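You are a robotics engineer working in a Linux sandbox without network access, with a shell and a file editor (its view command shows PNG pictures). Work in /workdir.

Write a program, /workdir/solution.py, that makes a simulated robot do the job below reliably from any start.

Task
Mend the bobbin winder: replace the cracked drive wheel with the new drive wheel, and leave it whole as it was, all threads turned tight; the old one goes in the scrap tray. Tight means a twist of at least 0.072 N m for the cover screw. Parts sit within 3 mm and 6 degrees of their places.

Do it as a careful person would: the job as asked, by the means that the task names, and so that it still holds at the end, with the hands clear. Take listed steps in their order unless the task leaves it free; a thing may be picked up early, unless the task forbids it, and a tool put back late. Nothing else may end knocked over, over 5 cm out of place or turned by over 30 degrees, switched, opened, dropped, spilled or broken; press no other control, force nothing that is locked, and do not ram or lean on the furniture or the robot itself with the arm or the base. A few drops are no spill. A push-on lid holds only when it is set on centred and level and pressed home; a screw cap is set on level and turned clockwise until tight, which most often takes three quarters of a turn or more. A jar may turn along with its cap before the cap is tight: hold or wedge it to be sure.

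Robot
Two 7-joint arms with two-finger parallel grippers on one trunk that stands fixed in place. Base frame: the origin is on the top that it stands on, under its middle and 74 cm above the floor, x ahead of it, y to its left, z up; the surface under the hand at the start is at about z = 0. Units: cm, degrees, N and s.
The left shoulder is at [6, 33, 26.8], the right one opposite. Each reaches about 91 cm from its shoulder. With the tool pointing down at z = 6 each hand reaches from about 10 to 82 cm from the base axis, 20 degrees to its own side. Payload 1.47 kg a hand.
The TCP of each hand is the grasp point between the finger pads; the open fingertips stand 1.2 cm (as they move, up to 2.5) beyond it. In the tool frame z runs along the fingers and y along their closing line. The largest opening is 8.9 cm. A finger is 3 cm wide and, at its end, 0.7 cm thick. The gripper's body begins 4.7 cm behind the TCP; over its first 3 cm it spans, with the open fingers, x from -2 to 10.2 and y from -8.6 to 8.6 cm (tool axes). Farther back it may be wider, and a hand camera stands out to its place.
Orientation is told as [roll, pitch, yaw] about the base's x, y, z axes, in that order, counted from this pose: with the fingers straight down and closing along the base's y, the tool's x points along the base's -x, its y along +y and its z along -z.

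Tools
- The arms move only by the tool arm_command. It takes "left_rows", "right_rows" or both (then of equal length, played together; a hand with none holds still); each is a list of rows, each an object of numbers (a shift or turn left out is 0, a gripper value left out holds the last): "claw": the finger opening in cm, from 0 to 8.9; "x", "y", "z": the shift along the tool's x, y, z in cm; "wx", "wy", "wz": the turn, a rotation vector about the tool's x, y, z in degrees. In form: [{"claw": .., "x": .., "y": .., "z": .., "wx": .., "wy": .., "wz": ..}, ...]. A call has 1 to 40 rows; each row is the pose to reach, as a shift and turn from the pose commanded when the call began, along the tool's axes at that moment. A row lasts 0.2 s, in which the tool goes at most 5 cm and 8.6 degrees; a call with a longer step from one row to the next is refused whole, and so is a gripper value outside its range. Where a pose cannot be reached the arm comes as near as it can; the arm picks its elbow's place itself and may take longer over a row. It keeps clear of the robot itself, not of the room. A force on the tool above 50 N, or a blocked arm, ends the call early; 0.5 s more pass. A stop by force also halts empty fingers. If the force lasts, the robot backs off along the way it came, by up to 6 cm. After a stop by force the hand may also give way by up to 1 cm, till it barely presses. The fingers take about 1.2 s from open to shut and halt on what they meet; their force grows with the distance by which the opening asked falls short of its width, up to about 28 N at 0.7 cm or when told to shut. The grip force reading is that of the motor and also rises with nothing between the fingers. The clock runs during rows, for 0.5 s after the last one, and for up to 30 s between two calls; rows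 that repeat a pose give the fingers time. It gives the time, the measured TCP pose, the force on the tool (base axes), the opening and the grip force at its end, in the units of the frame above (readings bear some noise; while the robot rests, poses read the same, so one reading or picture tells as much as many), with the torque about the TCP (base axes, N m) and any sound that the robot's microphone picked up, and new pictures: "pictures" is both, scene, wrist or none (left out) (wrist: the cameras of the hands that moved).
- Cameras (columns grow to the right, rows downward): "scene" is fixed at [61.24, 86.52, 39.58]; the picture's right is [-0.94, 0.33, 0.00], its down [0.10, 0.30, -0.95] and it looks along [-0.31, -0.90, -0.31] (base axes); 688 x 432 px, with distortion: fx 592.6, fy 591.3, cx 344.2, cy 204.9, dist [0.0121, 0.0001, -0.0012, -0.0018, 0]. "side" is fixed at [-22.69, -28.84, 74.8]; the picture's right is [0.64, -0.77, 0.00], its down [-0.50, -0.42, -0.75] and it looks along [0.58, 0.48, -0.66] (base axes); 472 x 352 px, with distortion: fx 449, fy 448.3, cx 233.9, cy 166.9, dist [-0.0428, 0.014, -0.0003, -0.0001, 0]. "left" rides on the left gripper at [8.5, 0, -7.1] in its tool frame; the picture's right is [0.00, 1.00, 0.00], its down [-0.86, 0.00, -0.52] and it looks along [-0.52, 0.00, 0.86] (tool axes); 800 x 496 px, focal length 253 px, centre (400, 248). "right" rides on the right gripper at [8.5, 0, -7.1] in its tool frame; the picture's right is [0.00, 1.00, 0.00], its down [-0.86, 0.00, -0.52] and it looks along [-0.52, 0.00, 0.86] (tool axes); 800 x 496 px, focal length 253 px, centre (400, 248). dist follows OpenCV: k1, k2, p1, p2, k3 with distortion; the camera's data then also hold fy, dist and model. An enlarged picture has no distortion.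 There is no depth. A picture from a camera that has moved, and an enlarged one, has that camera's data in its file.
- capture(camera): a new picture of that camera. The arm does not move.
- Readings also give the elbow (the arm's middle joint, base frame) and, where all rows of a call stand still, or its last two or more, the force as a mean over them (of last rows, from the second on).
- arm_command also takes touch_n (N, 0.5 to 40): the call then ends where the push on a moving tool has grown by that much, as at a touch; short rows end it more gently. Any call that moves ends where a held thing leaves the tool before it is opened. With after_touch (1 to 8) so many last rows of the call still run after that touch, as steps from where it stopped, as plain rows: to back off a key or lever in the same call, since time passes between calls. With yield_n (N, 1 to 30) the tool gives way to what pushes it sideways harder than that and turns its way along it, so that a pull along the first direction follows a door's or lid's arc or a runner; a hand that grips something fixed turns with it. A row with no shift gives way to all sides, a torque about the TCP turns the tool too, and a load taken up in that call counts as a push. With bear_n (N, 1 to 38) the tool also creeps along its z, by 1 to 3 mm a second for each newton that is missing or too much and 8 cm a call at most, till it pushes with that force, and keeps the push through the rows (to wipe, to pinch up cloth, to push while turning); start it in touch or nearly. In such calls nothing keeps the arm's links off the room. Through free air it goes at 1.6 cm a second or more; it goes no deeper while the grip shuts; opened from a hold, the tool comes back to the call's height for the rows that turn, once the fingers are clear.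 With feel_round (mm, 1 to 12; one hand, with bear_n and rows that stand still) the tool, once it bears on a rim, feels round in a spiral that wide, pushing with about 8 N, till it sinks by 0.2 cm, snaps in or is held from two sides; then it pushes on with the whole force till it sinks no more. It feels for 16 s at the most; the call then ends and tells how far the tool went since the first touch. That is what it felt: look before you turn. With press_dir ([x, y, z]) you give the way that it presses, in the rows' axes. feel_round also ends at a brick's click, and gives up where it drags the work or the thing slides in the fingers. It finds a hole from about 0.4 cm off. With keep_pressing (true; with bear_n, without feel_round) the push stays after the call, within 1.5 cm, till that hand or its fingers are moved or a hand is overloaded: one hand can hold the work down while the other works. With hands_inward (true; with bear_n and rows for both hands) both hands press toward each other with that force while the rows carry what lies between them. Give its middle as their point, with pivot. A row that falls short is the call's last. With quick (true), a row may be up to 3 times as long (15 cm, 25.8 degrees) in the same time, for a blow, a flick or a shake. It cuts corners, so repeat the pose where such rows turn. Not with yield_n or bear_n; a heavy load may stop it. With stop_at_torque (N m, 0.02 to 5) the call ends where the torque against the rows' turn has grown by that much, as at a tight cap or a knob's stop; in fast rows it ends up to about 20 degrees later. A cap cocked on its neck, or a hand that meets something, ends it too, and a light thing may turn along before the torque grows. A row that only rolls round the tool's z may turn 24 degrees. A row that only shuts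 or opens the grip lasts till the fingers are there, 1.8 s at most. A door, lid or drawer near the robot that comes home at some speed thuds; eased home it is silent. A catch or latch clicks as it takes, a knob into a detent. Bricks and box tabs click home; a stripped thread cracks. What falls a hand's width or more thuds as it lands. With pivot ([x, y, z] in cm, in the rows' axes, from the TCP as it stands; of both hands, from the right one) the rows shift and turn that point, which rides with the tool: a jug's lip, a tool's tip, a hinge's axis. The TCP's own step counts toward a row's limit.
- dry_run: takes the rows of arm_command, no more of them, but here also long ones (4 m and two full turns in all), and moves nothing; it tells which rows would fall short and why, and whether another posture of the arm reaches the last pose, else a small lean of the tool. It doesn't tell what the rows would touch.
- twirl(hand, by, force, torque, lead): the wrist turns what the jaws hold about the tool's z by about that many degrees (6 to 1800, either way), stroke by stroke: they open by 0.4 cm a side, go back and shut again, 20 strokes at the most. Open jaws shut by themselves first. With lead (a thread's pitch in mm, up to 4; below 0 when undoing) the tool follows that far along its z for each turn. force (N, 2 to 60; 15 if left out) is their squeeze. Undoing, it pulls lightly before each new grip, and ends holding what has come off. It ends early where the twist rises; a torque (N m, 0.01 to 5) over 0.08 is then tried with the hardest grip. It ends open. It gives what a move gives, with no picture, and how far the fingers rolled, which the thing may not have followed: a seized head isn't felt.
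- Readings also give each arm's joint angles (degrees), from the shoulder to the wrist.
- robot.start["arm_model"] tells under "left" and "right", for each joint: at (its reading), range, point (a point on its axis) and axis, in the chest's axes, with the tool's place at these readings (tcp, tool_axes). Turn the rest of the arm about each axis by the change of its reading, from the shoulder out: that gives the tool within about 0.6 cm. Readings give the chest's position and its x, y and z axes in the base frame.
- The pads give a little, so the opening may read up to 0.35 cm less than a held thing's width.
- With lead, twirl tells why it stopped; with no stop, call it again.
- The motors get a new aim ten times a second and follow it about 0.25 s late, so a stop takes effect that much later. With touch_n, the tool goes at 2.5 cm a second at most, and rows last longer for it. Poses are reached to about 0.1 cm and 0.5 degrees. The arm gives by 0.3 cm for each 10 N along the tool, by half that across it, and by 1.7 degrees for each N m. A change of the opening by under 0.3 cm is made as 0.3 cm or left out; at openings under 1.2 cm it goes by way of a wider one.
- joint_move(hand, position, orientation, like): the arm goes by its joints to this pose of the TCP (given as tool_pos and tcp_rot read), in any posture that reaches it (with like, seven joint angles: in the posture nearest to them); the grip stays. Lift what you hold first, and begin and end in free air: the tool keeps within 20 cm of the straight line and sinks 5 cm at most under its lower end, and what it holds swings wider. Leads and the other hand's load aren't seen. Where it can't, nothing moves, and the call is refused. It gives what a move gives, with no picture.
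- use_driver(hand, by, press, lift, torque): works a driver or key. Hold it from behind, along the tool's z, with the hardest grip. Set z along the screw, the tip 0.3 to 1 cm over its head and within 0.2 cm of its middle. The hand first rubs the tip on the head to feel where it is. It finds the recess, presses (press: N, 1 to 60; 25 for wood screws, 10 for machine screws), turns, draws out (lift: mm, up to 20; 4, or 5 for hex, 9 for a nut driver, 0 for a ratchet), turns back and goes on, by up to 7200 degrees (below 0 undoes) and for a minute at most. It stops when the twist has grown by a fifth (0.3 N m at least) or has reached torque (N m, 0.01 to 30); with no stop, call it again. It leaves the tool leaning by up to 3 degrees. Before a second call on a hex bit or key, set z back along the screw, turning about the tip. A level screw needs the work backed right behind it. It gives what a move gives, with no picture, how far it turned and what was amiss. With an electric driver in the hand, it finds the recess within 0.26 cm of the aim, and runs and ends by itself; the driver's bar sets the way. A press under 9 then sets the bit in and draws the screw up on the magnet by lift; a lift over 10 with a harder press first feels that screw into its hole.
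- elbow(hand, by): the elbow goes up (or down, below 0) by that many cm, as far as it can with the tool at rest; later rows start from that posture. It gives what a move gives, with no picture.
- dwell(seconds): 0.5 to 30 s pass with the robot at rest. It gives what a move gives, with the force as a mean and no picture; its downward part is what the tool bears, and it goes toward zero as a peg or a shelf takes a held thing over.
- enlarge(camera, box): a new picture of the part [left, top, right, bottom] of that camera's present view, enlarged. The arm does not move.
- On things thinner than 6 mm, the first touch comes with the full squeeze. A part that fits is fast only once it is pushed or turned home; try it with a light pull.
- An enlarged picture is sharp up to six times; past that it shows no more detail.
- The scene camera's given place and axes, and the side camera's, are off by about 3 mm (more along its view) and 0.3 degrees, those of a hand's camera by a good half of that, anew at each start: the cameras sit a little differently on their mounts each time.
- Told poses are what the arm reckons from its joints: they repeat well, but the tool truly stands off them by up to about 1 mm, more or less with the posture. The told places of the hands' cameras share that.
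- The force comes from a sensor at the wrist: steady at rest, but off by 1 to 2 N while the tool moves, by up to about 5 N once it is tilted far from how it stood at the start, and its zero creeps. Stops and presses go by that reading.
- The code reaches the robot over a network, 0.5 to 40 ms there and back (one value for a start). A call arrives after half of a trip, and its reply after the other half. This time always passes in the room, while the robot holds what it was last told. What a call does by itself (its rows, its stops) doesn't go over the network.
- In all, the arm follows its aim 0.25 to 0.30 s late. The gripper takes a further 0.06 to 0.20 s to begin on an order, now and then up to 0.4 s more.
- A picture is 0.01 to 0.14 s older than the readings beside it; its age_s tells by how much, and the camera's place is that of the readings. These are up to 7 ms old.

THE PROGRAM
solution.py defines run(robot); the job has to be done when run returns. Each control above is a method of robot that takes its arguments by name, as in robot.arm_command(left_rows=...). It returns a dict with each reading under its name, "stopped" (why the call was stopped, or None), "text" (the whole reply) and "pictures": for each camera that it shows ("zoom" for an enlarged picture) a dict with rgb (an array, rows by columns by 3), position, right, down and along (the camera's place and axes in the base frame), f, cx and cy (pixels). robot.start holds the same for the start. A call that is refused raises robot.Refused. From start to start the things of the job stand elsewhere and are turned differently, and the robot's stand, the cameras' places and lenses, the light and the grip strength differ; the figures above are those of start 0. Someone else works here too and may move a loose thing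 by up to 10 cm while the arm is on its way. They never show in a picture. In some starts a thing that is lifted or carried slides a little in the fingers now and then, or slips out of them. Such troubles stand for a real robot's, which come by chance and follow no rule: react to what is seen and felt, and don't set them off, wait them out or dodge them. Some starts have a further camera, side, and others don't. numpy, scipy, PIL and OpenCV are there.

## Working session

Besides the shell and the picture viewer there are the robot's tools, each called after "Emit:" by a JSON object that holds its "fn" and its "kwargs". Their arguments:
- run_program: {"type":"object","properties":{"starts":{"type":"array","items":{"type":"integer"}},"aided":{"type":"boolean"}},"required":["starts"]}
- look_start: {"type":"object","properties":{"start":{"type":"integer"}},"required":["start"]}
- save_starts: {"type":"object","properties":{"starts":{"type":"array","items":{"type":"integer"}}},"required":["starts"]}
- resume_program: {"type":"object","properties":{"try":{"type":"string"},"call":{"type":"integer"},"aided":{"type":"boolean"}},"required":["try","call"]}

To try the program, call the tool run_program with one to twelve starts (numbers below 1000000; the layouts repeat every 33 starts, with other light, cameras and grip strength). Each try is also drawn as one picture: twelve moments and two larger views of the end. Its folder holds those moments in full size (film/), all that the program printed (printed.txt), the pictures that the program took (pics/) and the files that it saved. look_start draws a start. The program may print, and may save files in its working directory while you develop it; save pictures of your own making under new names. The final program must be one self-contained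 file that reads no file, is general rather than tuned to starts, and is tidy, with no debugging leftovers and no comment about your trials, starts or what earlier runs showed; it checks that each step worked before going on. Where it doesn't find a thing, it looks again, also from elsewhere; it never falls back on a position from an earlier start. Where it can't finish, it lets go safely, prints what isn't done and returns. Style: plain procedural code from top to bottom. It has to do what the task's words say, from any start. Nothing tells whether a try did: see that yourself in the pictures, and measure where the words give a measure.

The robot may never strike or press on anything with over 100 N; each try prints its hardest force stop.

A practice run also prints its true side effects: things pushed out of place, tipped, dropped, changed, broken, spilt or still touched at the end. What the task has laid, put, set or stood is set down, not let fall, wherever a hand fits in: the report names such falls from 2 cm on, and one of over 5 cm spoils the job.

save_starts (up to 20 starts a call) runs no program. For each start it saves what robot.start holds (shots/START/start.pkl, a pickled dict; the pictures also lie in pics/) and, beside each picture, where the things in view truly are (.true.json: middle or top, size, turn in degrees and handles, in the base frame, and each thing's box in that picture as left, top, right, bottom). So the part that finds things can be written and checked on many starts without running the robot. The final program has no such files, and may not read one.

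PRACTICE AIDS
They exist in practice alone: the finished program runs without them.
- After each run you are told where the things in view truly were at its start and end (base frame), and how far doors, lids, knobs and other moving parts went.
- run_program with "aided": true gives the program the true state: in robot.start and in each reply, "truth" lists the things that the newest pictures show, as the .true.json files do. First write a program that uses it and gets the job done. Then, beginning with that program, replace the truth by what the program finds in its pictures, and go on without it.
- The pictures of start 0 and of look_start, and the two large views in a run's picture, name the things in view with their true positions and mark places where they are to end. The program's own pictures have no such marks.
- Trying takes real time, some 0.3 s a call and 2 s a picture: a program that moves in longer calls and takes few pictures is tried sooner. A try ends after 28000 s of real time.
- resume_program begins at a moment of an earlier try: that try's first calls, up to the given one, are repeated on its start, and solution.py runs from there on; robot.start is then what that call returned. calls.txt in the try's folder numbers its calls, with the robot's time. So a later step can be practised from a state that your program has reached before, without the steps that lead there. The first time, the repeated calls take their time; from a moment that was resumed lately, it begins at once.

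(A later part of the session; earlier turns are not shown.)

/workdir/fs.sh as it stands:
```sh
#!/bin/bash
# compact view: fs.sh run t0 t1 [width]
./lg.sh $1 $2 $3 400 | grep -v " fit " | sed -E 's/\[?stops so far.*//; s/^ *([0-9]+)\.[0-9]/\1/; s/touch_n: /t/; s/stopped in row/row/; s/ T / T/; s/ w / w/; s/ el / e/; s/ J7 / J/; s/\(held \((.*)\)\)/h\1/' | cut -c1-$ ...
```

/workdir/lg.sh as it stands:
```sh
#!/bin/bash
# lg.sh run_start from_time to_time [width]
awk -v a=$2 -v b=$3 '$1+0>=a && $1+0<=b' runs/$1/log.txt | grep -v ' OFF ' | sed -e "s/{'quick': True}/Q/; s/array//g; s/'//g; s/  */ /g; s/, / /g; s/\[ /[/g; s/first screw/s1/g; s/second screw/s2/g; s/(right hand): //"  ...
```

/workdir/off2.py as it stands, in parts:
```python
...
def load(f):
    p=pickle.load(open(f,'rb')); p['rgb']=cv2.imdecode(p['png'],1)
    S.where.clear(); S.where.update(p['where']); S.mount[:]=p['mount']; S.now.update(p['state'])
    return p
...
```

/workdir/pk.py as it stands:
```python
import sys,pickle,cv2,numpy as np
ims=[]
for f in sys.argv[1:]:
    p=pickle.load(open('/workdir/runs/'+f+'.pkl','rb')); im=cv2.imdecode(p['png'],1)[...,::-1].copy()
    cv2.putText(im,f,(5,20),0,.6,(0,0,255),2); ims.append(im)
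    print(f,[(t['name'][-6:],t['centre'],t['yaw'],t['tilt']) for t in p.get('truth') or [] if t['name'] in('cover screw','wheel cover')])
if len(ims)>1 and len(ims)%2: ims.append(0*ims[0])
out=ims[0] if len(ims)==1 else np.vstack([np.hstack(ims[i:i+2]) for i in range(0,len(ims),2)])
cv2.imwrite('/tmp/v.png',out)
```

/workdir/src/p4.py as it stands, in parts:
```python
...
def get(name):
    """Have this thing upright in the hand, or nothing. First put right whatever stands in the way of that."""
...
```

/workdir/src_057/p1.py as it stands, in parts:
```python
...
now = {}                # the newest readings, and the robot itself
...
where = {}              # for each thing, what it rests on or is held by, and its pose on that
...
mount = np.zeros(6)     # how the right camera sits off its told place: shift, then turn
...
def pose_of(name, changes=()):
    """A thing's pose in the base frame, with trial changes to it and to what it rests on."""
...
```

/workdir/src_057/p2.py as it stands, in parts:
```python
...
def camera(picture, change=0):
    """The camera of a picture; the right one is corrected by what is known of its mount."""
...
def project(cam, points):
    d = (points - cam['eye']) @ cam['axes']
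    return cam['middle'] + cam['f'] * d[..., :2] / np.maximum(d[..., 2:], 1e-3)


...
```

```bash
cd /workdir; ./fs.sh 058_start98 285 300 200 | head -14; echo ...; ./fs.sh 058_start98 335 435 200 | head -70
```

```text
286 #201 r 8 Q [23.12 9.65 17.9] [0.2 -0.1 -100.2] F [-0.2 0.1 -0.6] T0.01 w1.68 e56 J-11 h[23.15 9.63 14.31] 
286 #202 search tray 018_wide 0.69 [23.2 9.58 0. ] 120
287 #204 r 2 Q [23.23 9.6 6.16] [0.1 0.0 -100.1] F [-0.4 0.0 -0.3] T0.01 w1.68 e54 J-7 h[23.25 9.59 2.57] 
290 #206 r 11 {t3} [23.27 9.64 4.06] [0.1 0.0 -100.1] F [-0.1 -0.2 0.5] T0.01 w1.68 e53 J-6 h[23.29 9.63 0.47] row 11 TOUCH 
291 #207 r 1 [23.27 9.64 4.05] [0.1 0.0 -100.1] F [-0.1 0.0 -0.1] T0.01 w3.4 e53 J-6 
292 #208 r 2 [23.24 9.58 9.54] [0.1 0.0 -100.1] F [-0.3 0.0 -0.2] T0.01 w3.4 e55 J-9 
292 #209 STEP new wheel seat ()
292 #209 > take new wheel 
292 #210 unreachable [(r 22)] [16.17 -32.53 4.01] 88 (row 19: the arm would meet the robots body; short by 0.7 cm and 0.0 degrees; no clear po
292 #211 unreachable [(r 22)] [16.07 -32.52 4.01] 80 (row 19: the arm would meet the robots body; short by 2.2 cm and 0.0 degrees; no clear po
292 #212 unreachable [(r 23)] [16.16 -32.87 3.98] 88 (row 22: the arm would meet the robots body; short by 0.5 cm and 0.0 degrees; no clear po
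292 #213 unreachable [(r 23)] [16.01 -32.85 3.98] 80 (row 22: the arm would meet the robots body; short by 7.4 cm and 0.0 degrees; no clear po
292 #214 unreachable [(r 23)] [15.87 -32.82 3.98] 72 (row 20: the arm would meet the robots body; short by 2.4 cm and 0.0 degrees; no clear po
292 #215 unreachable [(r 23)] [15.73 -32.76 3.98] 64 (row 20: the arm would meet the robots body; short by 4.1 cm and 0.0 degrees; no clear po
...
339 #274 r 1 Q [44.5 -16.95 11.58] [0.0 0.1 -180.0] F [-0.2 0.0 -0.3] T0.01 w3.4 e56 J23 
339 #275 measured new wheel True [44.54 -16.92 0.04] 0.0 [3.3 3.3] [(ive wheel [44.6 -16.9 1.1] -46.0 0) (eel cover [38.0 -40.2 1.5] 180.0 0) (ive wheel [23.3 9.7 1.5] -76.0 0)]
340 #277 r 1 Q [44.61 -16.87 7.77] [0.1 0.1 -180.0] F [0.0 0.2 -0.5] T0.01 w3.4 e55 J24 
340 #279 r 1 [44.49 -16.96 5.21] [0.1 0.0 -180.0] F [-0.3 -0.1 -0.4] T0.01 w3.4 e55 J25 
342 #280 r 4 {t5} [44.52 -16.94 3.66] [0.1 0.1 -180.0] F [-0.1 0.0 -0.2] T0.01 w3.4 e55 J26 
343 #281 r 1 [44.53 -16.95 3.65] [0.0 0.1 -180.0] F [-0.2 -0.2 -0.3] T0.01 w1.8 e55 J26 
345 #282 r 5 {t12} [44.55 -16.96 5.84] [0.0 0.1 -180.0] F [-0.5 -0.1 -0.8] T0.01 w1.8 e55 J25 h[44.56 -16.93 2.23] 
347 #286 r 7 Q [23.73 -19.69 18.68] [0.0 0.3 -95.6] F [-0.2 -0.1 0.0] T0.0 w1.8 e49 J-52 h[23.71 -19.66 15.07] 
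347 #287 measured winder True [23.9 -17.14 0.03] -95.7 [3.3 3.3] [(in winder [23.7 -20.1 5.5] -96.0 0) (ive wheel [23.8 -19.7 16.1] 38.0 0) (eel cover [38.0 -40.2 1.5] 180.0 0) (bobbin [32.0 -2.2 0.6]
348 #289 r 1 Q [23.91 -17.14 17.2] [-0.1 0.1 -95.7] F [-0.5 -0.4 -0.4] T0.01 w1.8 e51 J-49 h[23.88 -17.12 13.59] 
349 #291 r 1 [23.94 -17.17 15.64] [-0.2 0.7 -95.8] F [-0.2 -0.2 -0.6] T0.01 w1.8 e51 J-49 h[23.93 -17.12 12.05] 
356 #293 r 33 {t4} [23.92 -17.23 9.46] [-0.2 0.6 -95.8] F [-0.6 -0.4 0.6] T0.01 w1.8 e53 J-49 h[23.91 -17.18 5.87] row 33 TOUCH 
357 #294 r 1 [23.92 -17.23 9.46] [-0.2 0.6 -95.8] F [-0.1 0.1 -0.2] T0.01 w3.4 e53 J-49 
358 #295 r 2 [23.92 -17.17 14.94] [-0.2 0.6 -95.8] F [-0.4 0.0 -0.4] T0.0 w3.4 e51 J-49 
358 #296 STEP cover seat ()
358 #296 > take cover 
361 #299 r 10 Q [38.03 -40.19 11.13] [0.1 -0.1 -179.8] F [-0.3 0.4 -0.3] T0.02 w7.95 e56 J-11 
361 #300 measured cover True [37.96 -40.19 -0. ] -179.9 [3.37 3.19] [(eel cover [38.0 -40.2 1.5] 180.0 0) (ver screw [42.5 -40.1 2.5] -92.0 0) (ver screw [33.6 -40.3 2.5] -109.0 0)]
363 #304 r 2 Q [42.38 -40.1 6.86] [0.0 -0.3 -179.8] F [0.1 0.2 -0.3] T0.01 w0.0 e56 J-11 
364 #305 r 1 [42.37 -40.1 6.86] [0.0 -0.2 -179.8] F [-0.1 0.0 -0.6] T0.01 w0.0 e56 J-11 
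367 #306 r 17 {t3} [42.4 -40.13 5.72] [0.0 -0.2 -179.8] F [-0.2 -0.1 0.2] T0.01 w0.0 e56 J-11 row 14 TOUCH 
368 #307 r 1 [42.4 -40.1 8.74] [0.0 -0.1 -179.8] F [-0.3 -0.1 -0.3] T0.0 w0.0 e56 J-11 
368 #307 HEAD 3.29
369 #309 r 1 Q [37.96 -40.21 8.14] [0.0 0.1 -179.7] F [-0.7 0.0 -0.1] T0.0 w7.45 e57 J-12 
370 #311 r 1 [37.92 -40.18 5.6] [0.0 0.1 -179.7] F [-0.7 0.0 -0.1] T0.01 w7.95 e56 J-12 
372 #312 r 5 {t5} [37.95 -40.16 3.09] [0.0 0.1 -179.7] F [-0.3 -0.2 0.0] T0.01 w7.95 e56 J-13 
373 #313 r 1 [37.94 -40.16 3.1] [0.0 0.2 -179.7] F [-0.7 0.1 1.2] T0.01 w5.8 e56 J-13 
375 #314 r 5 {t12} [38.0 -40.15 5.35] [0.0 0.2 -179.7] F [0.0 -0.1 -1.2] T0.0 w5.8 e56 J-12 h[38.02 -40.18 2.25] 
378 #317 r 10 Q [23.05 -26.08 18.1] [-0.1 0.2 -95.6] F [-0.2 0.1 -0.7] T0.01 w5.8 e44 J-61 h[23.08 -26.06 15. ] 
379 #318 elbow [-16.19 -42.68 43.98]
379 #319 measured winder True [23.89 -17.12 0.03] -95.5 [3.3 3.3] [(in winder [23.7 -20.1 5.5] -96.0 0) (ive wheel [23.9 -17.2 6.9] 38.0 0) (eel cover [23.1 -26.0 16.0] -96.0 0) (bobbin [32.0 -2.2 0.6
380 #321 r 2 Q [23.88 -17.12 16.62] [-0.2 0.1 -95.8] F [-0.1 -0.5 -0.9] T0.01 w5.8 e51 J-50 h[23.9  -17.11 13.52] 
381 #323 r 1 [23.95 -17.26 15.6] [-0.1 0.8 -95.8] F [-0.3 -0.1 -0.8] T0.01 w5.8 e51 J-50 h[23.96 -17.12 12.1 ] 
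387 #325 r 28 {t4} [23.93 -17.27 10.18] [-0.1 0.7 -95.8] F [-0.2 0.0 -0.9] T0.0 w5.8 e53 J-50 h[23.94 -17.13 6.68] 
387 #328 POSTS [-0.01 -0.05 -0.29] [-0.01 -0.05 -0.24] [0.09 -0.21] [0.06 0.07] [1.8 2.13] [0 0]
389 #329 r 6 [23.9 -17.29 10.04] [-0.1 0.7 -95.8] F [-0.2 0.3 -0.7] T0.0 w5.8 e53 J-50 h[23.91 -17.15 6.54] 
389 #332 POSTS [0.01 -0.02 -0.09] [0.01 -0.02 -0.13] [0.09 -0.2 ] [0.06 0.07] [1.85 2.09] [0 0]
391 #333 r 3 [23.9 -17.3 9.95] [-0.1 0.7 -95.8] F [-0.2 0.1 -0.7] T0.01 w5.8 e53 J-50 h[23.91 -17.16 6.45] 
391 #336 POSTS [-0.01 -0.03 0.01] [-0.01 -0.03 -0.03] [0.07 -0.2 ] [0.06 0.07] [1.85 2.05] [0 0]
392 #337 r 3 [23.92 -17.29 9.82] [-0.1 0.7 -95.8] F [-0.3 0.2 -0.6] T0.01 w5.8 e53 J-50 h[23.93 -17.15 6.32] 
392 #340 POSTS [-0. -0.03 0.13] [-0.01 -0.03 0.09] [0.01 -0.15] [0.04 0.04] [1.81 2.08] [0 0]
394 #341 r 3 [23.89 -17.21 9.7] [-0.1 0.6 -95.6] F [0.2 4.6 -2.1] T0.0 w5.8 e53 J-50 h[23.9  -17.08 6.2 ] 
394 #344 POSTS [-0.09 -0.15 0.32] [-0.05 -0.15 0.15] [-0.01 0.36] [-0.04 -0.07] [1.9 2.14] [2 1]
396 #345 r 6 [23.87 -17.31 10.15] [-0.2 0.5 -95.7] F [-0.1 -0.3 -0.5] T0.01 w5.8 e53 J-50 h[23.87 -17.18 6.65] 
396 #348 POSTS [-0.21 -0.15 -0.29] [-0.24 -0.15 -0.2 ] [-0.01 0.36] [-0.1 -0.09] [1.73 2. ] [0 1]
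398 #349 r 6 [23.69 -17.48 10.1] [-0.2 0.5 -95.7] F [0.1 -0.2 -0.5] T0.01 w5.8 e53 J-50 h[23.69 -17.35 6.6 ] 
398 #352 POSTS [-0.05 -0. -0.22] [-0.07 0. -0.16] [0. 0.36] [-0.1 -0.09] [1.53 2.03] [0 1]
400 #353 r 6 [23.64 -17.51 10.08] [-0.1 0.5 -95.7] F [-0.3 0.0 -0.7] T0.01 w5.8 e53 J-50 h[23.65 -17.38 6.58] 
400 #356 POSTS [0. 0.04 -0.2 ] [-0.02 0.04 -0.14] [-0.03 0.36] [-0.12 -0.1 ] [1.66 2.06] [0 1]
402 #357 r 3 [23.61 -17.51 9.95] [-0.2 0.5 -95.7] F [-0.4 0.1 -0.5] T0.01 w5.8 e53 J-50 h[23.61 -17.38 6.45] 
402 #360 POSTS [0.01 0.05 -0. ] [-0.01 0.05 -0.02] [-0.03 0.36] [-0.12 -0.1 ] [1.76 2.04] [0 1]
404 #361 r 6 [23.65 -17.51 10.13] [-0.1 0.5 -95.7] F [0.0 0.0 -0.6] T0.01 w5.8 e53 J-50 h[23.66 -17.38 6.63] 
404 #364 POSTS [-0.01 0.04 -0.22] [-0.03 0.04 -0.18] [-0.04 0.36] [-0.14 -0.1 ] [1.54 2.11] [0 1]
405 #365 r 3 [23.64 -17.53 9.97] [-0.2 0.5 -95.7] F [-0.2 -0.3 -0.8] T0.01 w5.8 e53 J-50 h[23.64 -17.4  6.47] 
405 #368 POSTS [0.01 0.06 -0.02] [-0.02 0.06 -0.05] [-0.03 0.36] [-0.1 -0.07] [1.71 2.06] [0 1]
407 #369 r 6 [23.66 -17.51 10.11] [-0.1 0.5 -95.7] F [-0.1 -0.4 -0.7] T0.01 w5.8 e53 J-50 h[23.67 -17.38 6.61] 
407 #372 POSTS [-0.02 0.03 -0.22] [-0.04 0.03 -0.17] [-0.04 0.36] [-0.14 -0.1 ] [1.66 2.01] [0 1]
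409 #373 r 3 [23.65 -17.49 9.95] [-0.2 0.5 -95.7] F [-0.6 -0.1 -0.5] T0.01 w5.8 e53 J-50 h[23.65 -17.36 6.45] 
409 #376 POSTS [-0. 0.04 -0.01] [-0.03 0.05 -0.03] [-0.03 0.36] [-0.1 -0.09] [1.75 1.98] [0 1]
411 #377 r 6 [23.67 -17.48 10.04] [-0.2 0.5 -95.7] F [-0.2 -0.1 -0.4] T0.01 w5.8 e53 J-50 h[23.67 -17.35 6.54] 
411 #380 POSTS [-0.04 0.02 -0.15] [-0.06 0.03 -0.1 ] [-0.03 0.36] [-0.12 -0.1 ] [1.74 2.05] [0 1]
413 #381 r 3 [23.67 -17.5 9.94] [-0.2 0.5 -95.7] F [-0.6 0.0 -0.2] T0.01 w5.8 e53 J-50 h[23.67 -17.37 6.44] 
413 #384 POSTS [-0.03 0.03 0.01] [-0.06 0.03 -0.01] [-0.03 0.36] [-0.12 -0.07] [1.7 2.07] [0 1]
415 #385 r 6 [23.65 -17.51 10.08] [-0.2 0.5 -95.7] F [-0.3 0.0 -0.7] T0.01 w5.8 e53 J-50 h[23.65 -17.38 6.58] 
415 #388 POSTS [-0.02 0.04 -0.19] [-0.04 0.05 -0.13] [-0.04 0.36] [-0.14 -0.1 ] [1.66 2.02] [0 1]
417 #389 r 3 [23.66 -17.52 9.96] [-0.2 0.5 -95.7] F [-0.4 -0.2 -0.8] T0.01 w5.8 e53 J-50 h[23.66 -17.39 6.46] 
417 #392 POSTS [-0.01 0.06 -0.01] [-0.04 0.06 -0.04] [-0.03 0.36] [-0.12 -0.1 ] [1.75 2.03] [0 1]
419 #393 r 6 [23.66 -17.53 10.17] [-0.1 0.5 -95.7] F [-0.6 0.1 -0.6] T0.01 w5.8 e53 J-50 h[23.67 -17.4  6.67] 
419 #396 POSTS [0. 0.08 -0.24] [-0.02 0.08 -0.24] [-0.01 0.36] [-0.12 -0.09] [1.53 2.11] [0 1]
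421 #397 r 3 [23.62 -17.53 10.03] [-0.2 0.5 -95.7] F [-0.1 -0.3 -0.6] T0.02 w5.8 e53 J-50 h[23.62 -17.4  6.53] 
```

```bash
cd /workdir; ./fs.sh 058_start90 334 353 220 | head -14; echo; ./fs.sh 058_start91 630 646 220 | head -14
```

```text
334 #209 r 11 {t3} [36.66 -8.86 3.97] [0.1 -0.1 -140.0] F [0.1 0.0 0.9] T0.02 w1.68 e55 J-2 h[36.57 -8.85 0.4 ] row 11 TOUCH 
335 #210 r 1 [36.65 -8.86 3.96] [0.1 -0.1 -140.0] F [0.2 0.0 0.2] T0.02 w3.39 e55 J-2 
336 #211 r 2 [36.56 -8.85 9.47] [0.1 0.0 -140.0] F [0.2 0.0 0.2] T0.02 w3.39 e56 J-2 
336 #212 STEP new wheel seat ()
336 #212 > take new wheel 
340 #215 r 13 Q [26.99 -42.0 11.53] [0.0 -0.4 139.9] F [0.2 0.0 0.1] T0.02 w3.39 e51 J30 
340 #216 measured new wheel True [26.84 -41.96 0. ] 0.0 [3.3 3.3] [(ive wheel [26.8 -42.0 1.1] 6.0 0) (eel cover [40.0 7.5 1.5] -121.0 0) (ive wheel [36.6 -8.9 1.5] -116.0 0)]
340 #218 r 1 Q [26.8 -41.97 7.67] [0.0 -0.2 140.0] F [0.5 0.0 0.2] T0.01 w3.39 e53 J30 
341 #220 r 1 [26.87 -41.98 5.19] [0.0 -0.2 140.0] F [0.0 -0.1 0.2] T0.02 w3.39 e55 J30 
343 #221 r 4 {t5} [26.89 -41.99 3.56] [0.0 -0.1 140.0] F [0.0 -0.1 0.2] T0.01 w3.39 e56 J30 
344 #222 r 1 [26.89 -42.0 3.56] [0.0 -0.1 140.0] F [0.1 0.0 0.0] T0.02 w0.0 e56 J30 
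344 #222 MISHAP <run_path>.Mishap: the fingers did not close on the new wheel
344 #224 truth [(in winder [13.3 -5.5 5.5] -84.0 0) (ive wheel [28.4 -32.3 1.1] 5.0 0) (eel cover [40.0 7.5 1.5] -121.0 0) (bobbin [28.0 2.5 0.6] -104.0 0) (ver screw [42.2 11.4 2.5] -4.0 0) (ver screw [37.9 3.7 2.5] -13
345 #225 r 1 [26.89 -41.99 3.56] [0.0 -0.1 140.0] F [-0.3 -0.1 0.1] T0.02 w3.0 e56 J30 

630 #424 r 24 {t4} [51.1 -31.07 12.78] [0.3 -0.3 139.8] F [-0.6 0.4 0.7] T0.01 w2.61 e56 J42 h[51.04 -31.1  0.57] row 24 TOUCH 
631 #425 r 1 [51.1 -31.07 12.77] [0.3 -0.3 139.8] F [-0.4 0.3 0.4] T0.01 w4.95 e56 J42 
632 #426 r 2 [51.0 -31.03 22.1] [0.2 -0.3 139.8] F [-0.4 0.2 0.0] T0.02 w4.95 e56 J43 
632 #427 STEP collar seat ()
632 #427 > take collar 
635 #430 r 10 Q [27.35 -5.81 9.03] [0.2 0.0 -99.7] F [-0.5 0.3 0.1] T0.0 w4.68 e56 J-32 
635 #431 measured collar True [27.31 -5.81 0.01] -99.9 [8.84 8.8] [(in collar [27.3 -5.8 0.5] 43.0 0)]
636 #433 r 1 Q [27.2 -5.88 6.37] [0.2 0.0 -99.8] F [-0.3 0.4 0.3] T0.0 w4.68 e56 J-30 
636 #435 r 1 [27.34 -5.85 3.95] [0.1 -0.1 -99.8] F [-0.5 0.3 0.2] T0.0 w4.68 e56 J-28 
638 #436 r 3 {t5} [27.34 -5.83 2.64] [0.1 0.0 -99.9] F [-0.3 0.4 0.2] T0.01 w4.68 e56 J-26 
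639 #437 r 1 [27.34 -5.84 2.64] [0.1 0.0 -99.9] F [-0.3 0.5 0.3] T0.01 w0.0 e56 J-26 
639 #437 MISHAP <run_path>.Mishap: the fingers did not close on the collar
639 #439 truth [(in winder [26.2 -22.7 5.5] -91.0 0) (ive wheel [26.3 -19.8 6.9] -63.0 0) (eel cover [26.4 -19.6 6.9] -91.0 0) (bobbin [38.4 -20.7 0.6] -110.0 0) (ver screw [26.4 -15.3 8.0] -33.0 0) (ver screw [26.2 -24.
640 #440 r 1 [27.34 -5.84 2.64] [0.1 0.0 -99.9] F [-0.3 0.6 0.3] T0.01 w3.0 e56 J-26 
```

```bash
cd /workdir; grep -E "#(3[2-4][0-9]) +fit" runs/058_start98/log.txt | cut -c1-60 | tr '\n' ';'; ls runs/058_start98/0[34]*.pkl | xargs -n1 basename | tr '\n' ' '
```

```text
 380.5 #322   fit 038_cover [0. 0. 0.] {'cover': 0.9, 'all':; 380.5 #322   fit 038_cover [0. 0. 0.] {'cover': 0.58, 'all'; 387.7 #326   fit 039_winder [0. 0. 0.] {'winder': 0.96, 'bo; 389.8 #330   fit 042_winder [0. 0. 0.] {'winder': 0.92, 'bo; 391.3 #334   fit 045_winder [0. 0. 0.] {'winder': 0.96, 'bo; 392.8 #338   fit 048_winder [0. 0. 0.] {'winder': 0.94, 'bo; 394.3 #342   fit 051_winder [0. 0. 0.] {'winder': 0.96, 'bo; 396.4 #346   fit 054_winder [0. 0. 0.] {'winder': 0.91, 'bo;030_new_wheel.pkl 031_winder.pkl 032_new_wheel.pkl 033_new_wheel.pkl 034_cover.pkl 035_first_screw.pkl 036_second_screw.pkl 037_winder.pkl 038_cover.pkl 039_winder.pkl 040_first_screw.pkl 041_second_screw.pkl 042_winder.pkl 043_first_screw.pkl 044_second_screw.pkl 045_winder.pkl 046_first_screw.pkl 047_second_screw.pkl 048_winder.pkl 049_first_screw.pkl 
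```

```bash
cd /workdir; cat > crop.py <<'E'
import sys,pickle,cv2,numpy as np
from off2 import S
ims=[]
for f in sys.argv[2:]:
    import glob
    g=glob.glob('/workdir/runs/%s/%s_*.pkl'%(sys.argv[1],f))[0]
    p=pickle.load(open(g,'rb')); p['rgb']=cv2.imdecode(p['png'],1); im=p['rgb'][...,::-1].copy()
    S.where.clear(); S.where.update(p['where']); S.now.update(p['state']); S.mount[:]=p['mount']
    name='first screw' if 'first' in g else 'second screw'
    c=S.project(S.camera(p),S.pose_of(name)[0])
    r=100
    im=cv2.getRectSubPix(im,(2*r,2*r),(float(c[0]),float(c[1])))
    im=cv2.resize(im,None,fx=2,fy=2,interpolation=cv2.INTER_CUBIC)
    im=np.uint8(255*(im/255.)**.7)
    cv2.putText(im,g.split('/')[-1][:9],(5,20),0,.6,(0,0,255),2); ims.append(im)
    print(f,[(t['name'][-6:],t['centre'],t['yaw'],t['tilt']) for t in p.get('truth') or [] if t['name'] in('cover screw','wheel cover','bobbin winder')])
while len(ims)%4: ims.append(0*ims[0])
cv2.imwrite('/tmp/v.png',np.vstack([np.hstack(ims[i:i+4]) for i in range(0,len(ims),4)]))
E
python3 crop.py 058_start98 035 040 046 049 052 055 058 061
```

```text
035 [('winder', [23.7, -20.1, 5.5], -96.0, 0), (' cover', [38.0, -40.2, 1.5], 180.0, 0), (' screw', [42.5, -40.1, 2.5], -92.0, 0), (' screw', [33.6, -40.3, 2.5], -109.0, 0)]
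040 [('winder', [23.7, -20.1, 5.5], -96.0, 0), (' cover', [24.0, -17.1, 8.1], -96.0, 0), (' screw', [24.5, -12.7, 9.2], -7.0, 0), (' screw', [23.6, -21.6, 9.1], -25.0, 0)]
046 [('winder', [23.7, -20.1, 5.5], -96.0, 0), (' cover', [24.0, -17.1, 7.9], -96.0, 0), (' screw', [24.5, -12.7, 9.0], -7.0, 0), (' screw', [23.6, -21.6, 8.9], -25.0, 0)]
049 [('winder', [23.7, -20.1, 5.5], -96.0, 0), (' cover', [24.0, -17.2, 7.8], -96.0, 0), (' screw', [24.5, -12.7, 8.8], -7.0, 0), (' screw', [23.5, -21.6, 8.8], -24.0, 0)]
052 [('winder', [23.6, -20.2, 5.5], -96.0, 0), (' cover', [24.0, -17.1, 7.6], -96.0, 0), (' screw', [24.4, -12.8, 8.7], -5.0, 1), (' screw', [23.6, -21.0, 8.6], -29.0, 2)]
055 [('winder', [23.4, -20.3, 5.5], -95.0, 0), (' cover', [23.9, -17.2, 8.1], -96.0, 0), (' screw', [24.2, -12.9, 9.1], -6.0, 0), (' screw', [23.5, -21.1, 9.1], -29.0, 1)]
058 [('winder', [23.4, -20.3, 5.5], -95.0, 0), (' cover', [23.7, -17.3, 8.0], -96.0, 0), (' screw', [24.1, -13.1, 9.1], -6.0, 0), (' screw', [23.3, -21.2, 9.1], -29.0, 1)]
061 [('winder', [23.4, -20.3, 5.5], -95.0, 0), (' cover', [23.7, -17.4, 8.0], -96.0, 0), (' screw', [24.0, -13.1, 9.1], -6.0, 0), (' screw', [23.2, -21.3, 9.0], -29.0, 1)]
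```

View /tmp/v.png

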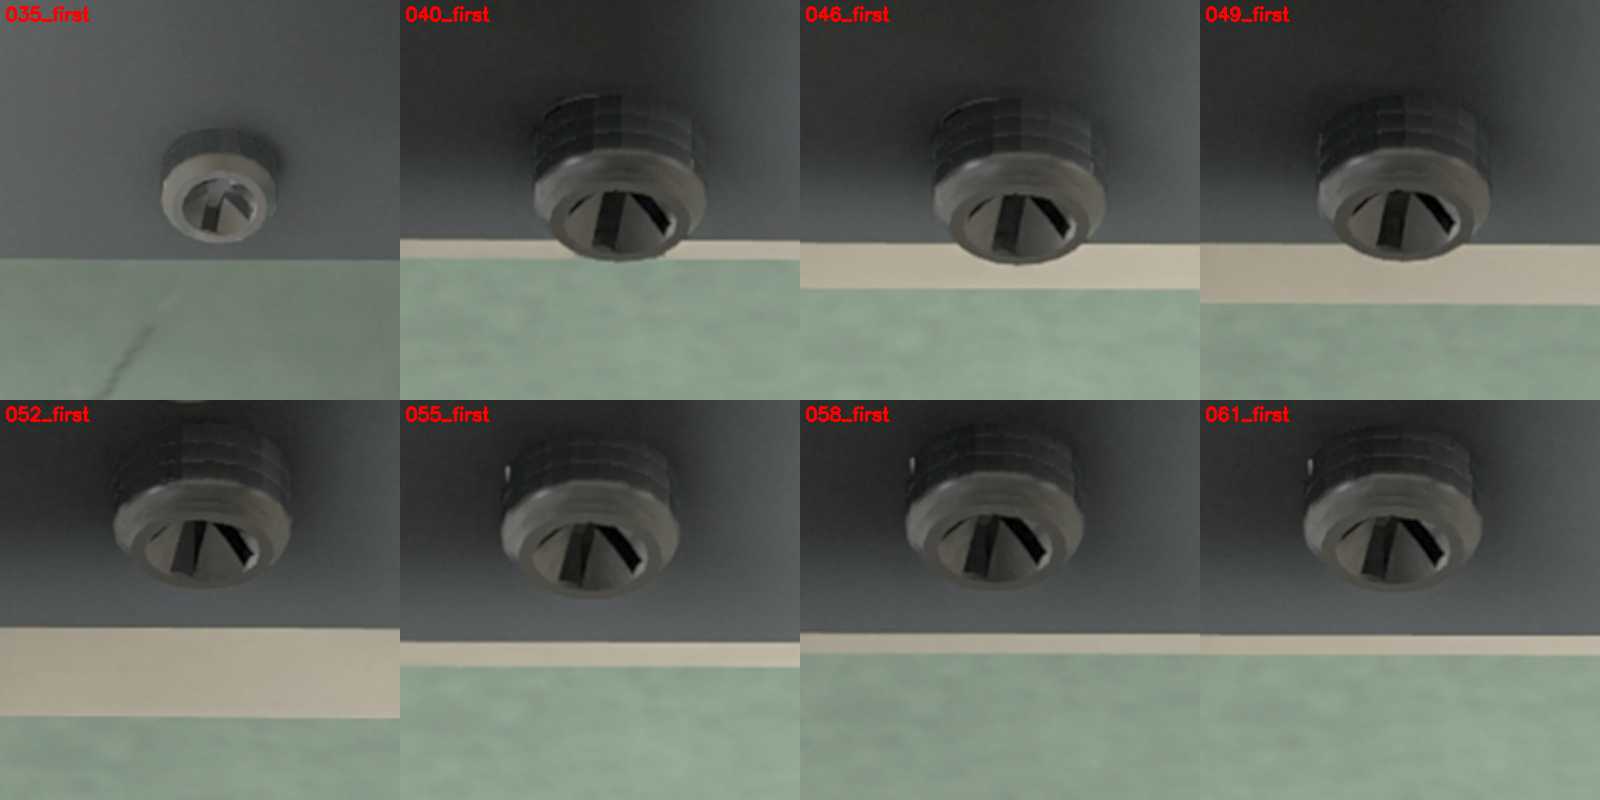

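```bash
cd /workdir; cat > posts.py <<'E'
import re,glob,sys,numpy as np
np.set_printoptions(precision=2,suppress=True)
rows=[]
for f in sorted(sum((glob.glob('runs/%s*/log.txt'%a) for a in sys.argv[1:]),[])):
    P=[]
    for l in open(f):
        if 'POSTS' in l:
            v=[np.array(x.replace(',',' ').split(),float) for x in re.findall(r'\[([^\]]*)\]',l)]
            if len(v)>=5 and len(v[2])==2: P.append(v)
    if not P: continue
    k=next((i for i,v in enumerate(P) if max(v[0][2],v[1][2])>-0.05),None)
    if k is None: continue
    v=P[k-1]
    ax=(v[0]*0)
    mis=[np.linalg.norm(v[i][:2]-v[2+i]) for i in (0,1)]
    mx=max(np.abs(p[2+i]).max() for p in P for i in (0,1))
    print(f.split('/')[1][:12].ljust(12),len(P),'mis %.2f %.2f'%tuple(mis),'offs',v[2],v[3],'max %.2f'%mx)
E
python3 posts.py 04[3-9] 05; ./fs.sh 048_start66 380 400 200 | grep -B6 -A3 "0.36" | head -14
```

```text
043_start15  21 mis 0.09 0.07 offs [-0.12  0.04] [-0.06 -0.07] max 0.21
043_start16  7 mis 0.13 0.15 offs [-0.06 -0.16] [0.07 0.07] max 0.18
043_start18  7 mis 0.20 0.06 offs [-0.1  -0.16] [0.06 0.  ] max 0.16
043_start4   18 mis 0.13 0.11 offs [-0.14 -0.06] [ 0.1  -0.03] max 0.26
044_start16  7 mis 0.17 0.09 offs [ 0.07 -0.16] [0.   0.07] max 0.18
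044_start18  6 mis 0.13 0.07 offs [-0.12 -0.15] [ 0.04 -0.09] max 0.20
044_start22  6 mis 0.18 0.04 offs [ 0.15 -0.16] [0.1  0.01] max 0.16
044_start23  12 mis 0.14 0.10 offs [-0.1   0.12] [0.06 0.06] max 0.12
044_start27  12 mis 0.11 0.06 offs [ 0.14 -0.07] [0.1  0.03] max 0.30
046_start21  6 mis 0.16 0.08 offs [-0.06 -0.18] [0.04 0.03] max 0.18
046_start24  37 mis 0.16 0.05 offs [-0.09 -0.09] [-0.1   0.07] max 0.30
046_start25  7 mis 0.13 0.16 offs [ 0.09 -0.12] [0.07 0.12] max 0.14
046_start26  7 mis 0.13 0.10 offs [-0.06 -0.14] [-0.01  0.1 ] max 0.15
046_start28  6 mis 0.13 0.08 offs [ 0.1  -0.15] [0.1 0. ] max 0.20
046_start30  7 mis 0.17 0.11 offs [ 0.12 -0.18] [0.06 0.06] max 0.20
047_start20  5 mis 0.10 0.11 offs [-0.06 -0.16] [-0.09  0.01] max 0.16
047_start30  8 mis 0.17 0.13 offs [ 0.09 -0.14] [-0.03  0.12] max 0.20
047_start31  6 mis 0.18 0.10 offs [ 0.03 -0.2 ] [0.04 0.06] max 0.20
048_start65  7 mis 0.20 0.02 offs [ 0.07 -0.18] [0.03 0.04] max 0.18
048_start66  24 mis 0.09 0.13 offs [-0.1  -0.03] [-0.03  0.12] max 0.36
048_start67  6 mis 0.12 0.11 offs [-0.14  0.01] [ 0.07 -0.09] max 0.14
048_start68  6 mis 0.16 0.13 offs [ 0.15 -0.09] [-0.03  0.09] max 0.16
048_start69  8 mis 0.11 0.12 offs [ 0.1  -0.09] [0.06 0.07] max 0.14
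048_start71  7 mis 0.07 0.07 offs [-0.1   0.04] [0.03 0.09] max 0.10
048_start72  6 mis 0.16 0.06 offs [-0.15 -0.07] [0.04 0.03] max 0.18
048_start73  9 mis 0.06 0.13 offs [-0.07  0.03] [0.12 0.01] max 0.12
048_start75  29 mis 0.17 0.11 offs [ 0.15 -0.1 ] [0.04 0.14] max 0.36
048_start76  7 mis 0.07 0.15 offs [ 0.03 -0.06] [-0.06  0.12] max 0.12
048_start77  6 mis 0.09 0.15 offs [0.  0.1] [0.12 0.  ] max 0.12
055_start81  6 mis 0.12 0.10 offs [0.15 0.09] [ 0.12 -0.04] max 0.16
055_start84  13 mis 0.23 0.24 offs [-0.16 -0.15] [0.07 0.24] max 0.27
058_start88  6 mis 0.15 0.05 offs [ 0.12 -0.14] [-0.01  0.  ] max 0.14
058_start89  6 mis 0.11 0.10 offs [-0.14  0.04] [ 0.01 -0.1 ] max 0.34
058_start90  6 mis 0.10 0.12 offs [ 0.1  -0.14] [-0.09 -0.01] max 0.15
058_start91  6 mis 0.17 0.08 offs [ 0.09 -0.2 ] [0.06 0.04] max 0.20
058_start92  10 mis 0.19 0.12 offs [ 0.15 -0.09] [-0.03  0.1 ] max 0.18
058_start93  6 mis 0.14 0.16 offs [ 0.14 -0.09] [0.01 0.14] max 0.15
058_start94  5 mis 0.01 0.14 offs [ 0.01 -0.03] [-0.07  0.06] max 0.09
058_start95  6 mis 0.16 0.08 offs [-0.16 -0.04] [ 0.04 -0.12] max 0.20
058_start96  5 mis 0.17 0.12 offs [ 0.1  -0.18] [0.   0.09] max 0.20
058_start97  6 mis 0.16 0.11 offs [ 0.06 -0.18] [0.04 0.09] max 0.20
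058_start98  229 mis 0.20 0.10 offs [ 0.09 -0.2 ] [0.06 0.07] max 0.36
058_start99  14 mis 0.12 0.11 offs [ 0.06 -0.15] [-0.01  0.06] max 0.36
```

```bash
cd /workdir; for r in 048_start66 048_start75 058_start99; do echo $r; ./fs.sh $r 300 600 200 | grep -m9 -B1 POSTS | grep -v '^--' | sed -E 's/\[[-0-9. ]+\] \[[-0-9. ]+\] F/F/; s/T[-0-9.]+ w.*h\[/h[/' | paste - - | cut -c1-190; done; ./fs.sh 048_start66 300 600 400 | grep -m1 truth | cut -c1-400
```

```text
048_start66
353 #255 r 28 {t4} F [-0.2 -0.8 -0.3] h[18.43 4.19 6.74] 	353 #258 POSTS [-0.02 -0.06 -0.34] [-0.03 -0.06 -0.31] [-0.1 -0.01] [-0.04 0.14] [1.94 1.82] [0 0]
355 #259 r 6 F [-0.2 -0.8 -0.7] h[18.45 4.16 6.51] 	355 #262 POSTS [-0.01 -0.01 -0.14] [-0.02 -0.01 -0.1 ] [-0.1 -0.03] [-0.03 0.12] [1.94 1.86] [0 0]
357 #263 r 3 F [-0.3 -0.8 -0.6] h[18.41 4.15 6.4 ] 	357 #266 POSTS [-0.01 -0.02 -0.03] [-0.02 -0.02 0.01] [-0.1 -0.03] [-0.03 0.12] [1.93 1.85] [0 0]
358 #267 r 3 F [-0.3 -0.7 -0.4] h[18.43 4.15 6.31] 	358 #270 POSTS [-0.01 -0.02 0.09] [-0.02 -0.02 0.12] [-0.07 -0.03] [-0.01 0.1 ] [1.9 1.86] [0 0]
360 #271 r 3 F [-0.1 -0.8 -0.7] h[18.45 4.14 6.18] 	360 #274 POSTS [0.03 -0.09 0.15] [0.01 -0.09 0.32] [-0.22 0.03] [0.01 -0.01] [1.53 1.85] [0 5]
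362 #275 r 6 F [-0.3 -0.7 -0.6] h[18.43 4.08 6.61] 	362 #278 POSTS [-0.03 -0.02 -0.23] [-0.07 -0.02 -0.2 ] [-0.06 0.27] [-0.04 0.33] [1.67 2.2 ] [4 5]
365 #279 r 6 F [-0.5 2.0 -0.3] h[18.38 4.09 6.59] 	365 #282 POSTS [0.13 -0.12 -0.27] [0.01 -0.13 -0.12] [0.06 0.14] [-0.04 0.12] [1.5 2. ] [4 5]
368 #283 r 6 F [0.2 3.2 0.3] h[18.46 4.05 6.69] 	368 #286 POSTS [-0.12 0.02 -0.28] [-0.06 0.02 -0.33] [-0.07 0.3 ] [-0.09 0.34] [1.62 2.26] [4 4]
370 #287 r 6 F [-0.2 3.9 0.8] h[18.43 4.01 6.56] 	370 #290 POSTS [-0.04 0.01 -0.17] [-0.03 0.01 -0.22] [-0.06 0.33] [-0.07 0.36] [1.69 1.92] [4 4]
048_start75
356 #264 r 27 {t4} F [0.0 0.0 -0.3] h[19.37 -18.06 6.65] 	356 #267 POSTS [-0.09 -0.12 -0.2 ] [-0.12 -0.13 -0.18] [0.15 -0.12] [0.03 0.12] [1.85 1.99] [0 0]
358 #268 r 6 F [-0.1 0.0 -0.4] h[19.24 -18.22 6.65] 	358 #271 POSTS [0.05 0.04 -0.18] [0.02 0.03 -0.17] [0.15 -0.1 ] [0.04 0.14] [1.88 2.06] [0 0]
359 #272 r 3 F [-0.1 -0.2 -0.4] h[19.24 -18.22 6.51] 	359 #275 POSTS [0.04 0.05 -0.02] [0.01 0.04 -0.06] [0.15 -0.12] [0.03 0.12] [1.86 1.97] [0 0]
361 #276 r 3 F [-0.2 0.0 -0.6] h[19.25 -18.21 6.39] 	361 #279 POSTS [0.04 0.04 0.05] [0.01 0.03 0.07] [0.12 -0.07] [0.03 0.12] [1.84 2.02] [0 0]
362 #280 r 3 F [-0.2 0.0 -0.2] h[19.24 -18.22 6.29] 	362 #283 POSTS [0.04 0.03 0.13] [0.01 0.03 0.19] [0.09 -0.04] [0.03 0.1 ] [1.88 1.96] [0 0]
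364 #284 r 3 F [-4.2 -3.6 1.8] h[19.11 -18.41 6.11] 	364 #287 POSTS [0.18 0.25 0.44] [0.13 0.23 0.27] [0.2 -0.28] [-0.07 -0.01] [1.67 1.75] [10 22]
366 #288 r 6 F [-0.1 0.0 -0.5] h[19.21 -18.17 6.65] 	366 #291 POSTS [0.02 0.04 -0.07] [0.06 0.06 -0.31] [-0.03 -0.1 ] [-0.07 -0.09] [1.76 1.81] [1 1]
368 #292 r 6 F [-0.2 0.2 -0.2] h[19.27 -18.05 6.64] 	368 #295 POSTS [-0.03 -0.09 -0.08] [0.01 -0.08 -0.27] [-0.03 -0.1 ] [-0.07 -0.09] [1.78 1.82] [1 1]
370 #296 r 6 F [-0.1 0.0 -0.4] h[19.28 -18.14 6.67] 	370 #299 POSTS [-0.04 -0. -0.08] [0.01 0.01 -0.31] [-0.04 -0.07] [-0.09 -0.09] [1.79 1.84] [1 1]
058_start99
388 #262 r 27 {t4} F [-0.7 0.3 -0.3] h[18.49 4.21 6.68] 	388 #265 POSTS [-0.04 -0.05 -0.14] [-0.07 -0.05 -0.16] [0.06 -0.16] [-0.01 0.06] [2.04 2.02] [0 0]
391 #266 r 6 F [-0.8 0.0 -0.5] h[18.45 4.21 6.7 ] 	391 #269 POSTS [0.02 -0.05 -0.16] [-0.03 -0.05 -0.17] [0.06 -0.14] [0. 0.06] [2.01 1.94] [0 0]
392 #270 r 3 F [-0.5 0.1 -0.4] h[18.44 4.24 6.59] 	392 #273 POSTS [0. -0.05 -0.06] [-0.03 -0.05 -0.06] [0.06 -0.15] [-0.01 0.06] [2.09 1.93] [0 0]
394 #274 r 3 F [-0.9 0.0 -0.5] h[18.45 4.22 6.49] 	394 #277 POSTS [0.01 -0.05 0.1 ] [-0.03 -0.05 0.03] [0.06 -0.15] [-0.01 0.06] [2.05 2. ] [0 0]
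395 #278 r 3 F [-0.9 0.2 -0.4] h[18.44 4.21 6.35] 	395 #281 POSTS [0.01 -0.06 0.18] [-0.03 -0.06 0.16] [0.06 -0.15] [-0.01 0.03] [2.05 1.94] [0 0]
397 #282 r 3 F [-0.9 0.0 -0.5] h[18.45 4.21 6.24] 	397 #285 POSTS [0. -0.05 0.3 ] [-0.03 -0.05 0.29] [-0.36 0.01] [-0.03 -0.03] [1.87 2.08] [0 9]
399 #286 r 6 F [-0.8 0.1 -0.7] h[18.43 4.04 6.64] 	399 #289 POSTS [0.02 0.11 -0.1 ] [-0.01 0.11 -0.12] [-0.33 0.01] [-0.01 -0.01] [2.15 2. ] [0 4]
401 #290 r 6 F [-0.7 0.1 -0.5] h[18.5  4.25 6.78] 	401 #293 POSTS [-0.04 -0.11 -0.24] [-0.08 -0.11 -0.27] [0.1 -0.01] [-0.04 0. ] [1.98 2.03] [0 0]
403 #294 r 6 F [-0.9 0.0 -0.8] h[18.43 4.13 6.69] 	403 #297 POSTS [-0.04 0.04 -0.15] [-0. 0.04 -0.2 ] [0.15 -0.06] [0.03 -0.01] [1.95 1.94] [0 0]
376 #297 truth [(in winder [18.6 0.9 5.5] -88.0 0) (ive wheel [18.5 3.8 6.9] 3.0 0) (eel cover [18.5 3.8 8.2] -88.0 3) (bobbin [33.5 0.2 0.6] -107.0 0) (ver screw [18.3 8.3 9.0] 13.0 3) (ver screw [17.8 -0.5 9.4] -29.0 4) (in collar [31.4 9.2 0.5] 97.0 0) (ive wheel [35.9 27.7 1.5] -95.0 0) (crap tray [35.8 27.7 1.1] -109.0 0) (rewdriver [34.1 -24.1 7.8] -90.0 1) (leaflet [56.7 11.9 13.3] -93.0
```

```bash
cd /workdir; ./fs.sh 058_start98 432 1120 200 | grep -E " > |MISHAP|HEAD|measured (cover|s1)" | sed -E 's/\(eel cover//; s/\(ver screw//g' | cut -c1-170 | head -50; grep -E "fit [0-9]+_(first)_screw" runs/058_start98/log.txt | cut -c1-190 | head -12
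```

```text
432 #417 MISHAP <run_path>.Mishap: the screws do not enter their posts
436 #421 > park cover -1
443 #429 > take cover 
446 #434 measured cover True [37.54 -40.32 0.01] -180.0 [3.4 3.31] [ [37.6 -40.4 1.5] 180.0 0)  [42.0 -40.3 2.5] -90.0 0)  [33.6 -40.3 2.4] -114.0 2)]
452 #440 HEAD 3.28
459 #446 HEAD 3.28
618 #719 MISHAP <run_path>.Mishap: the screws do not enter their posts
622 #723 > park cover 0
630 #732 > take cover 
633 #737 measured cover True [38.12 -39.63 0.01] 140.5 [3.21 3.16] [ [38.1 -39.6 1.5] -40.0 0)  [34.7 -36.7 2.5] 52.0 0)  [41.1 -42.2 2.4] 27.0 2)]
639 #743 HEAD 3.31
646 #749 HEAD 3.27
744 #927 MISHAP <run_path>.Mishap: the screws do not enter their posts
747 #931 > park cover 0
756 #941 > take cover 
759 #946 measured cover True [38.08 -39.63 -0.01] 160.4 [3.35 3.37] [ [38.1 -39.6 1.5] 160.0 0)  [42.3 -41.1 2.5] -108.0 0)  [34.4 -38.2 2.4] -133.0 2)]
766 #952 HEAD 3.28
772 #958 HEAD 3.28
973 #1328 MISHAP <run_path>.Mishap: the screws do not enter their posts
976 #1332 > park cover 0
985 #1343 > take cover 
988 #1348 measured cover True [37.8 -39.56 0.02] 120.3 [3.34 3.44] [ [37.8 -39.5 1.5] -60.0 0)  [35.6 -35.8 2.5] 35.0 0)  [39.8 -43.0 2.4] 6.0 2)]
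1042 #1424 MISHAP <run_path>.Mishap: the screws do not enter their posts
1045 #1428 > park cover 0
1054 #1440 > take cover 
1057 #1445 measured cover True [37.78 -40.17 0.02] 100.3 [3.18 3.25] [ [37.8 -40.1 1.5] 100.0 0)  [38.5 -44.4 2.5] -165.0 0)  [37.2 -36.2 2.4] 166.0 2)]
1057 #1447 > take s1 
1059 #1456 measured s1 True [37.17 -36.23 3.34] 100.3 [3.34 3.3] [ [38.5 -44.4 2.5] -165.0 0)  [37.2 -36.2 2.4] 166.0 2) (rewdriver [52.3 -31.7 7.8] -48.0 1)]
1064 #1463 > hang s1 0
1067 #1472 measured cover False [37.78 -40.17 0.02] 100.3 [2.19 3.3] [ [33.4 -34.4 7.9] -19.0 1)  [29.1 -33.0 8.9] 76.0 1)  [37.0 -35.8 9.0] 47.0 2)]
1067 #1477 > hunt cover 0
1095 #1488 > park s1 0
 361.5 #301   fit 035_first_screw [0.06 0.15 0.  ] {'first screw': 0.86, 'all': 0.86, 'count': 67.0} ('first screw', array([ 0.05,  0.14,  0.01, -0.35, -1.89,  0.  ]))
 446.6 #435   fit 110_first_screw [-0.45 -0.06  0.  ] {'first screw': 0.54, 'all': 0.54, 'count': 42.0} ('first screw', array([-0.34, -0.04,  0.  , -0.22, -0.19, -0.  ]))
 446.6 #435   fit 110_first_screw [0. 0. 0.] {'first screw': 0.37, 'all': 0.37, 'count': 29.0} ('first screw', array([ 0.05,  0.  ,  0.  ,  0.28,  0.3 , -0.  ]))
 633.2 #738   fit 308_first_screw [ 0.12 -0.05 -0.  ] {'first screw': 0.56, 'all': 0.56, 'count': 44.0} ('first screw', array([ 0.1 ,  0.03, -0.  ,  0.3 ,  0.06,  0.  ]))
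 633.2 #738   fit 308_first_screw [0. 0. 0.] {'first screw': 0.54, 'all': 0.54, 'count': 42.0} ('first screw', array([0.08, 0.02, 0.  , 0.21, 0.21, 0.  ]))
 759.1 #947   fit 434_first_screw [-0.45 -0.07  0.  ] {'first screw': 0.58, 'all': 0.58, 'count': 45.0} ('first screw', array([-0.39, -0.03,  0.01, -0.82,  0.67, -0.  ]))
 759.1 #947   fit 434_first_screw [0. 0. 0.] {'first screw': 0.4, 'all': 0.4, 'count': 31.0} ('first screw', array([-0.02,  0.01,  0.  , -0.18, -0.02, -0.  ]))
 988.2 #1349   fit 704_first_screw [-0.01  0.04 -0.  ] {'first screw': 0.78, 'all': 0.78, 'count': 61.0} ('first screw', array([0.01, 0.03, 0.02, 0.43, 1.37, 0.  ]))
1057.4 #1446   fit 752_first_screw [-0.44 -0.07 -0.  ] {'first screw': 0.77, 'all': 0.77, 'count': 60.0} ('first screw', array([-0.42, -0.06,  0.02,  0.08,  0.75,  0.  ]))
1059.1 #1456   fit 754_first_screw [0. 0. 0.] {'first screw': 0.86, 'all': 0.86, 'count': 67.0} ('first screw', array([0.04, 0.01, 0.  ]))
```

```bash
cd /workdir; ls runs | cut -d_ -f1 | uniq -c | awk '{printf "%s:%s ",$2,$1}'
```

```text
003:1 004:1 005:1 006:1 007:1 008:1 009:1 010:1 011:1 012:1 013:12 014:1 015:1 016:1 017:1 018:1 019:1 020:1 021:1 022:1 023:4 024:8 025:4 026:1 027:1 028:4 029:1 030:1 031:1 032:4 033:1 034:12 035:1 036:1 037:1 038:1 039:1 040:1 041:1 042:1 043:4 044:8 045:3 046:8 047:4 048:11 049:4 050:4 051:1 052:1 053:1 054:1 055:8 056:3 057:4 058:12 
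```

```bash
cd /workdir; python3 pk.py 058_start98/033_new_wheel 058_start98/031_winder > /dev/null
```

```text
(no output)
```

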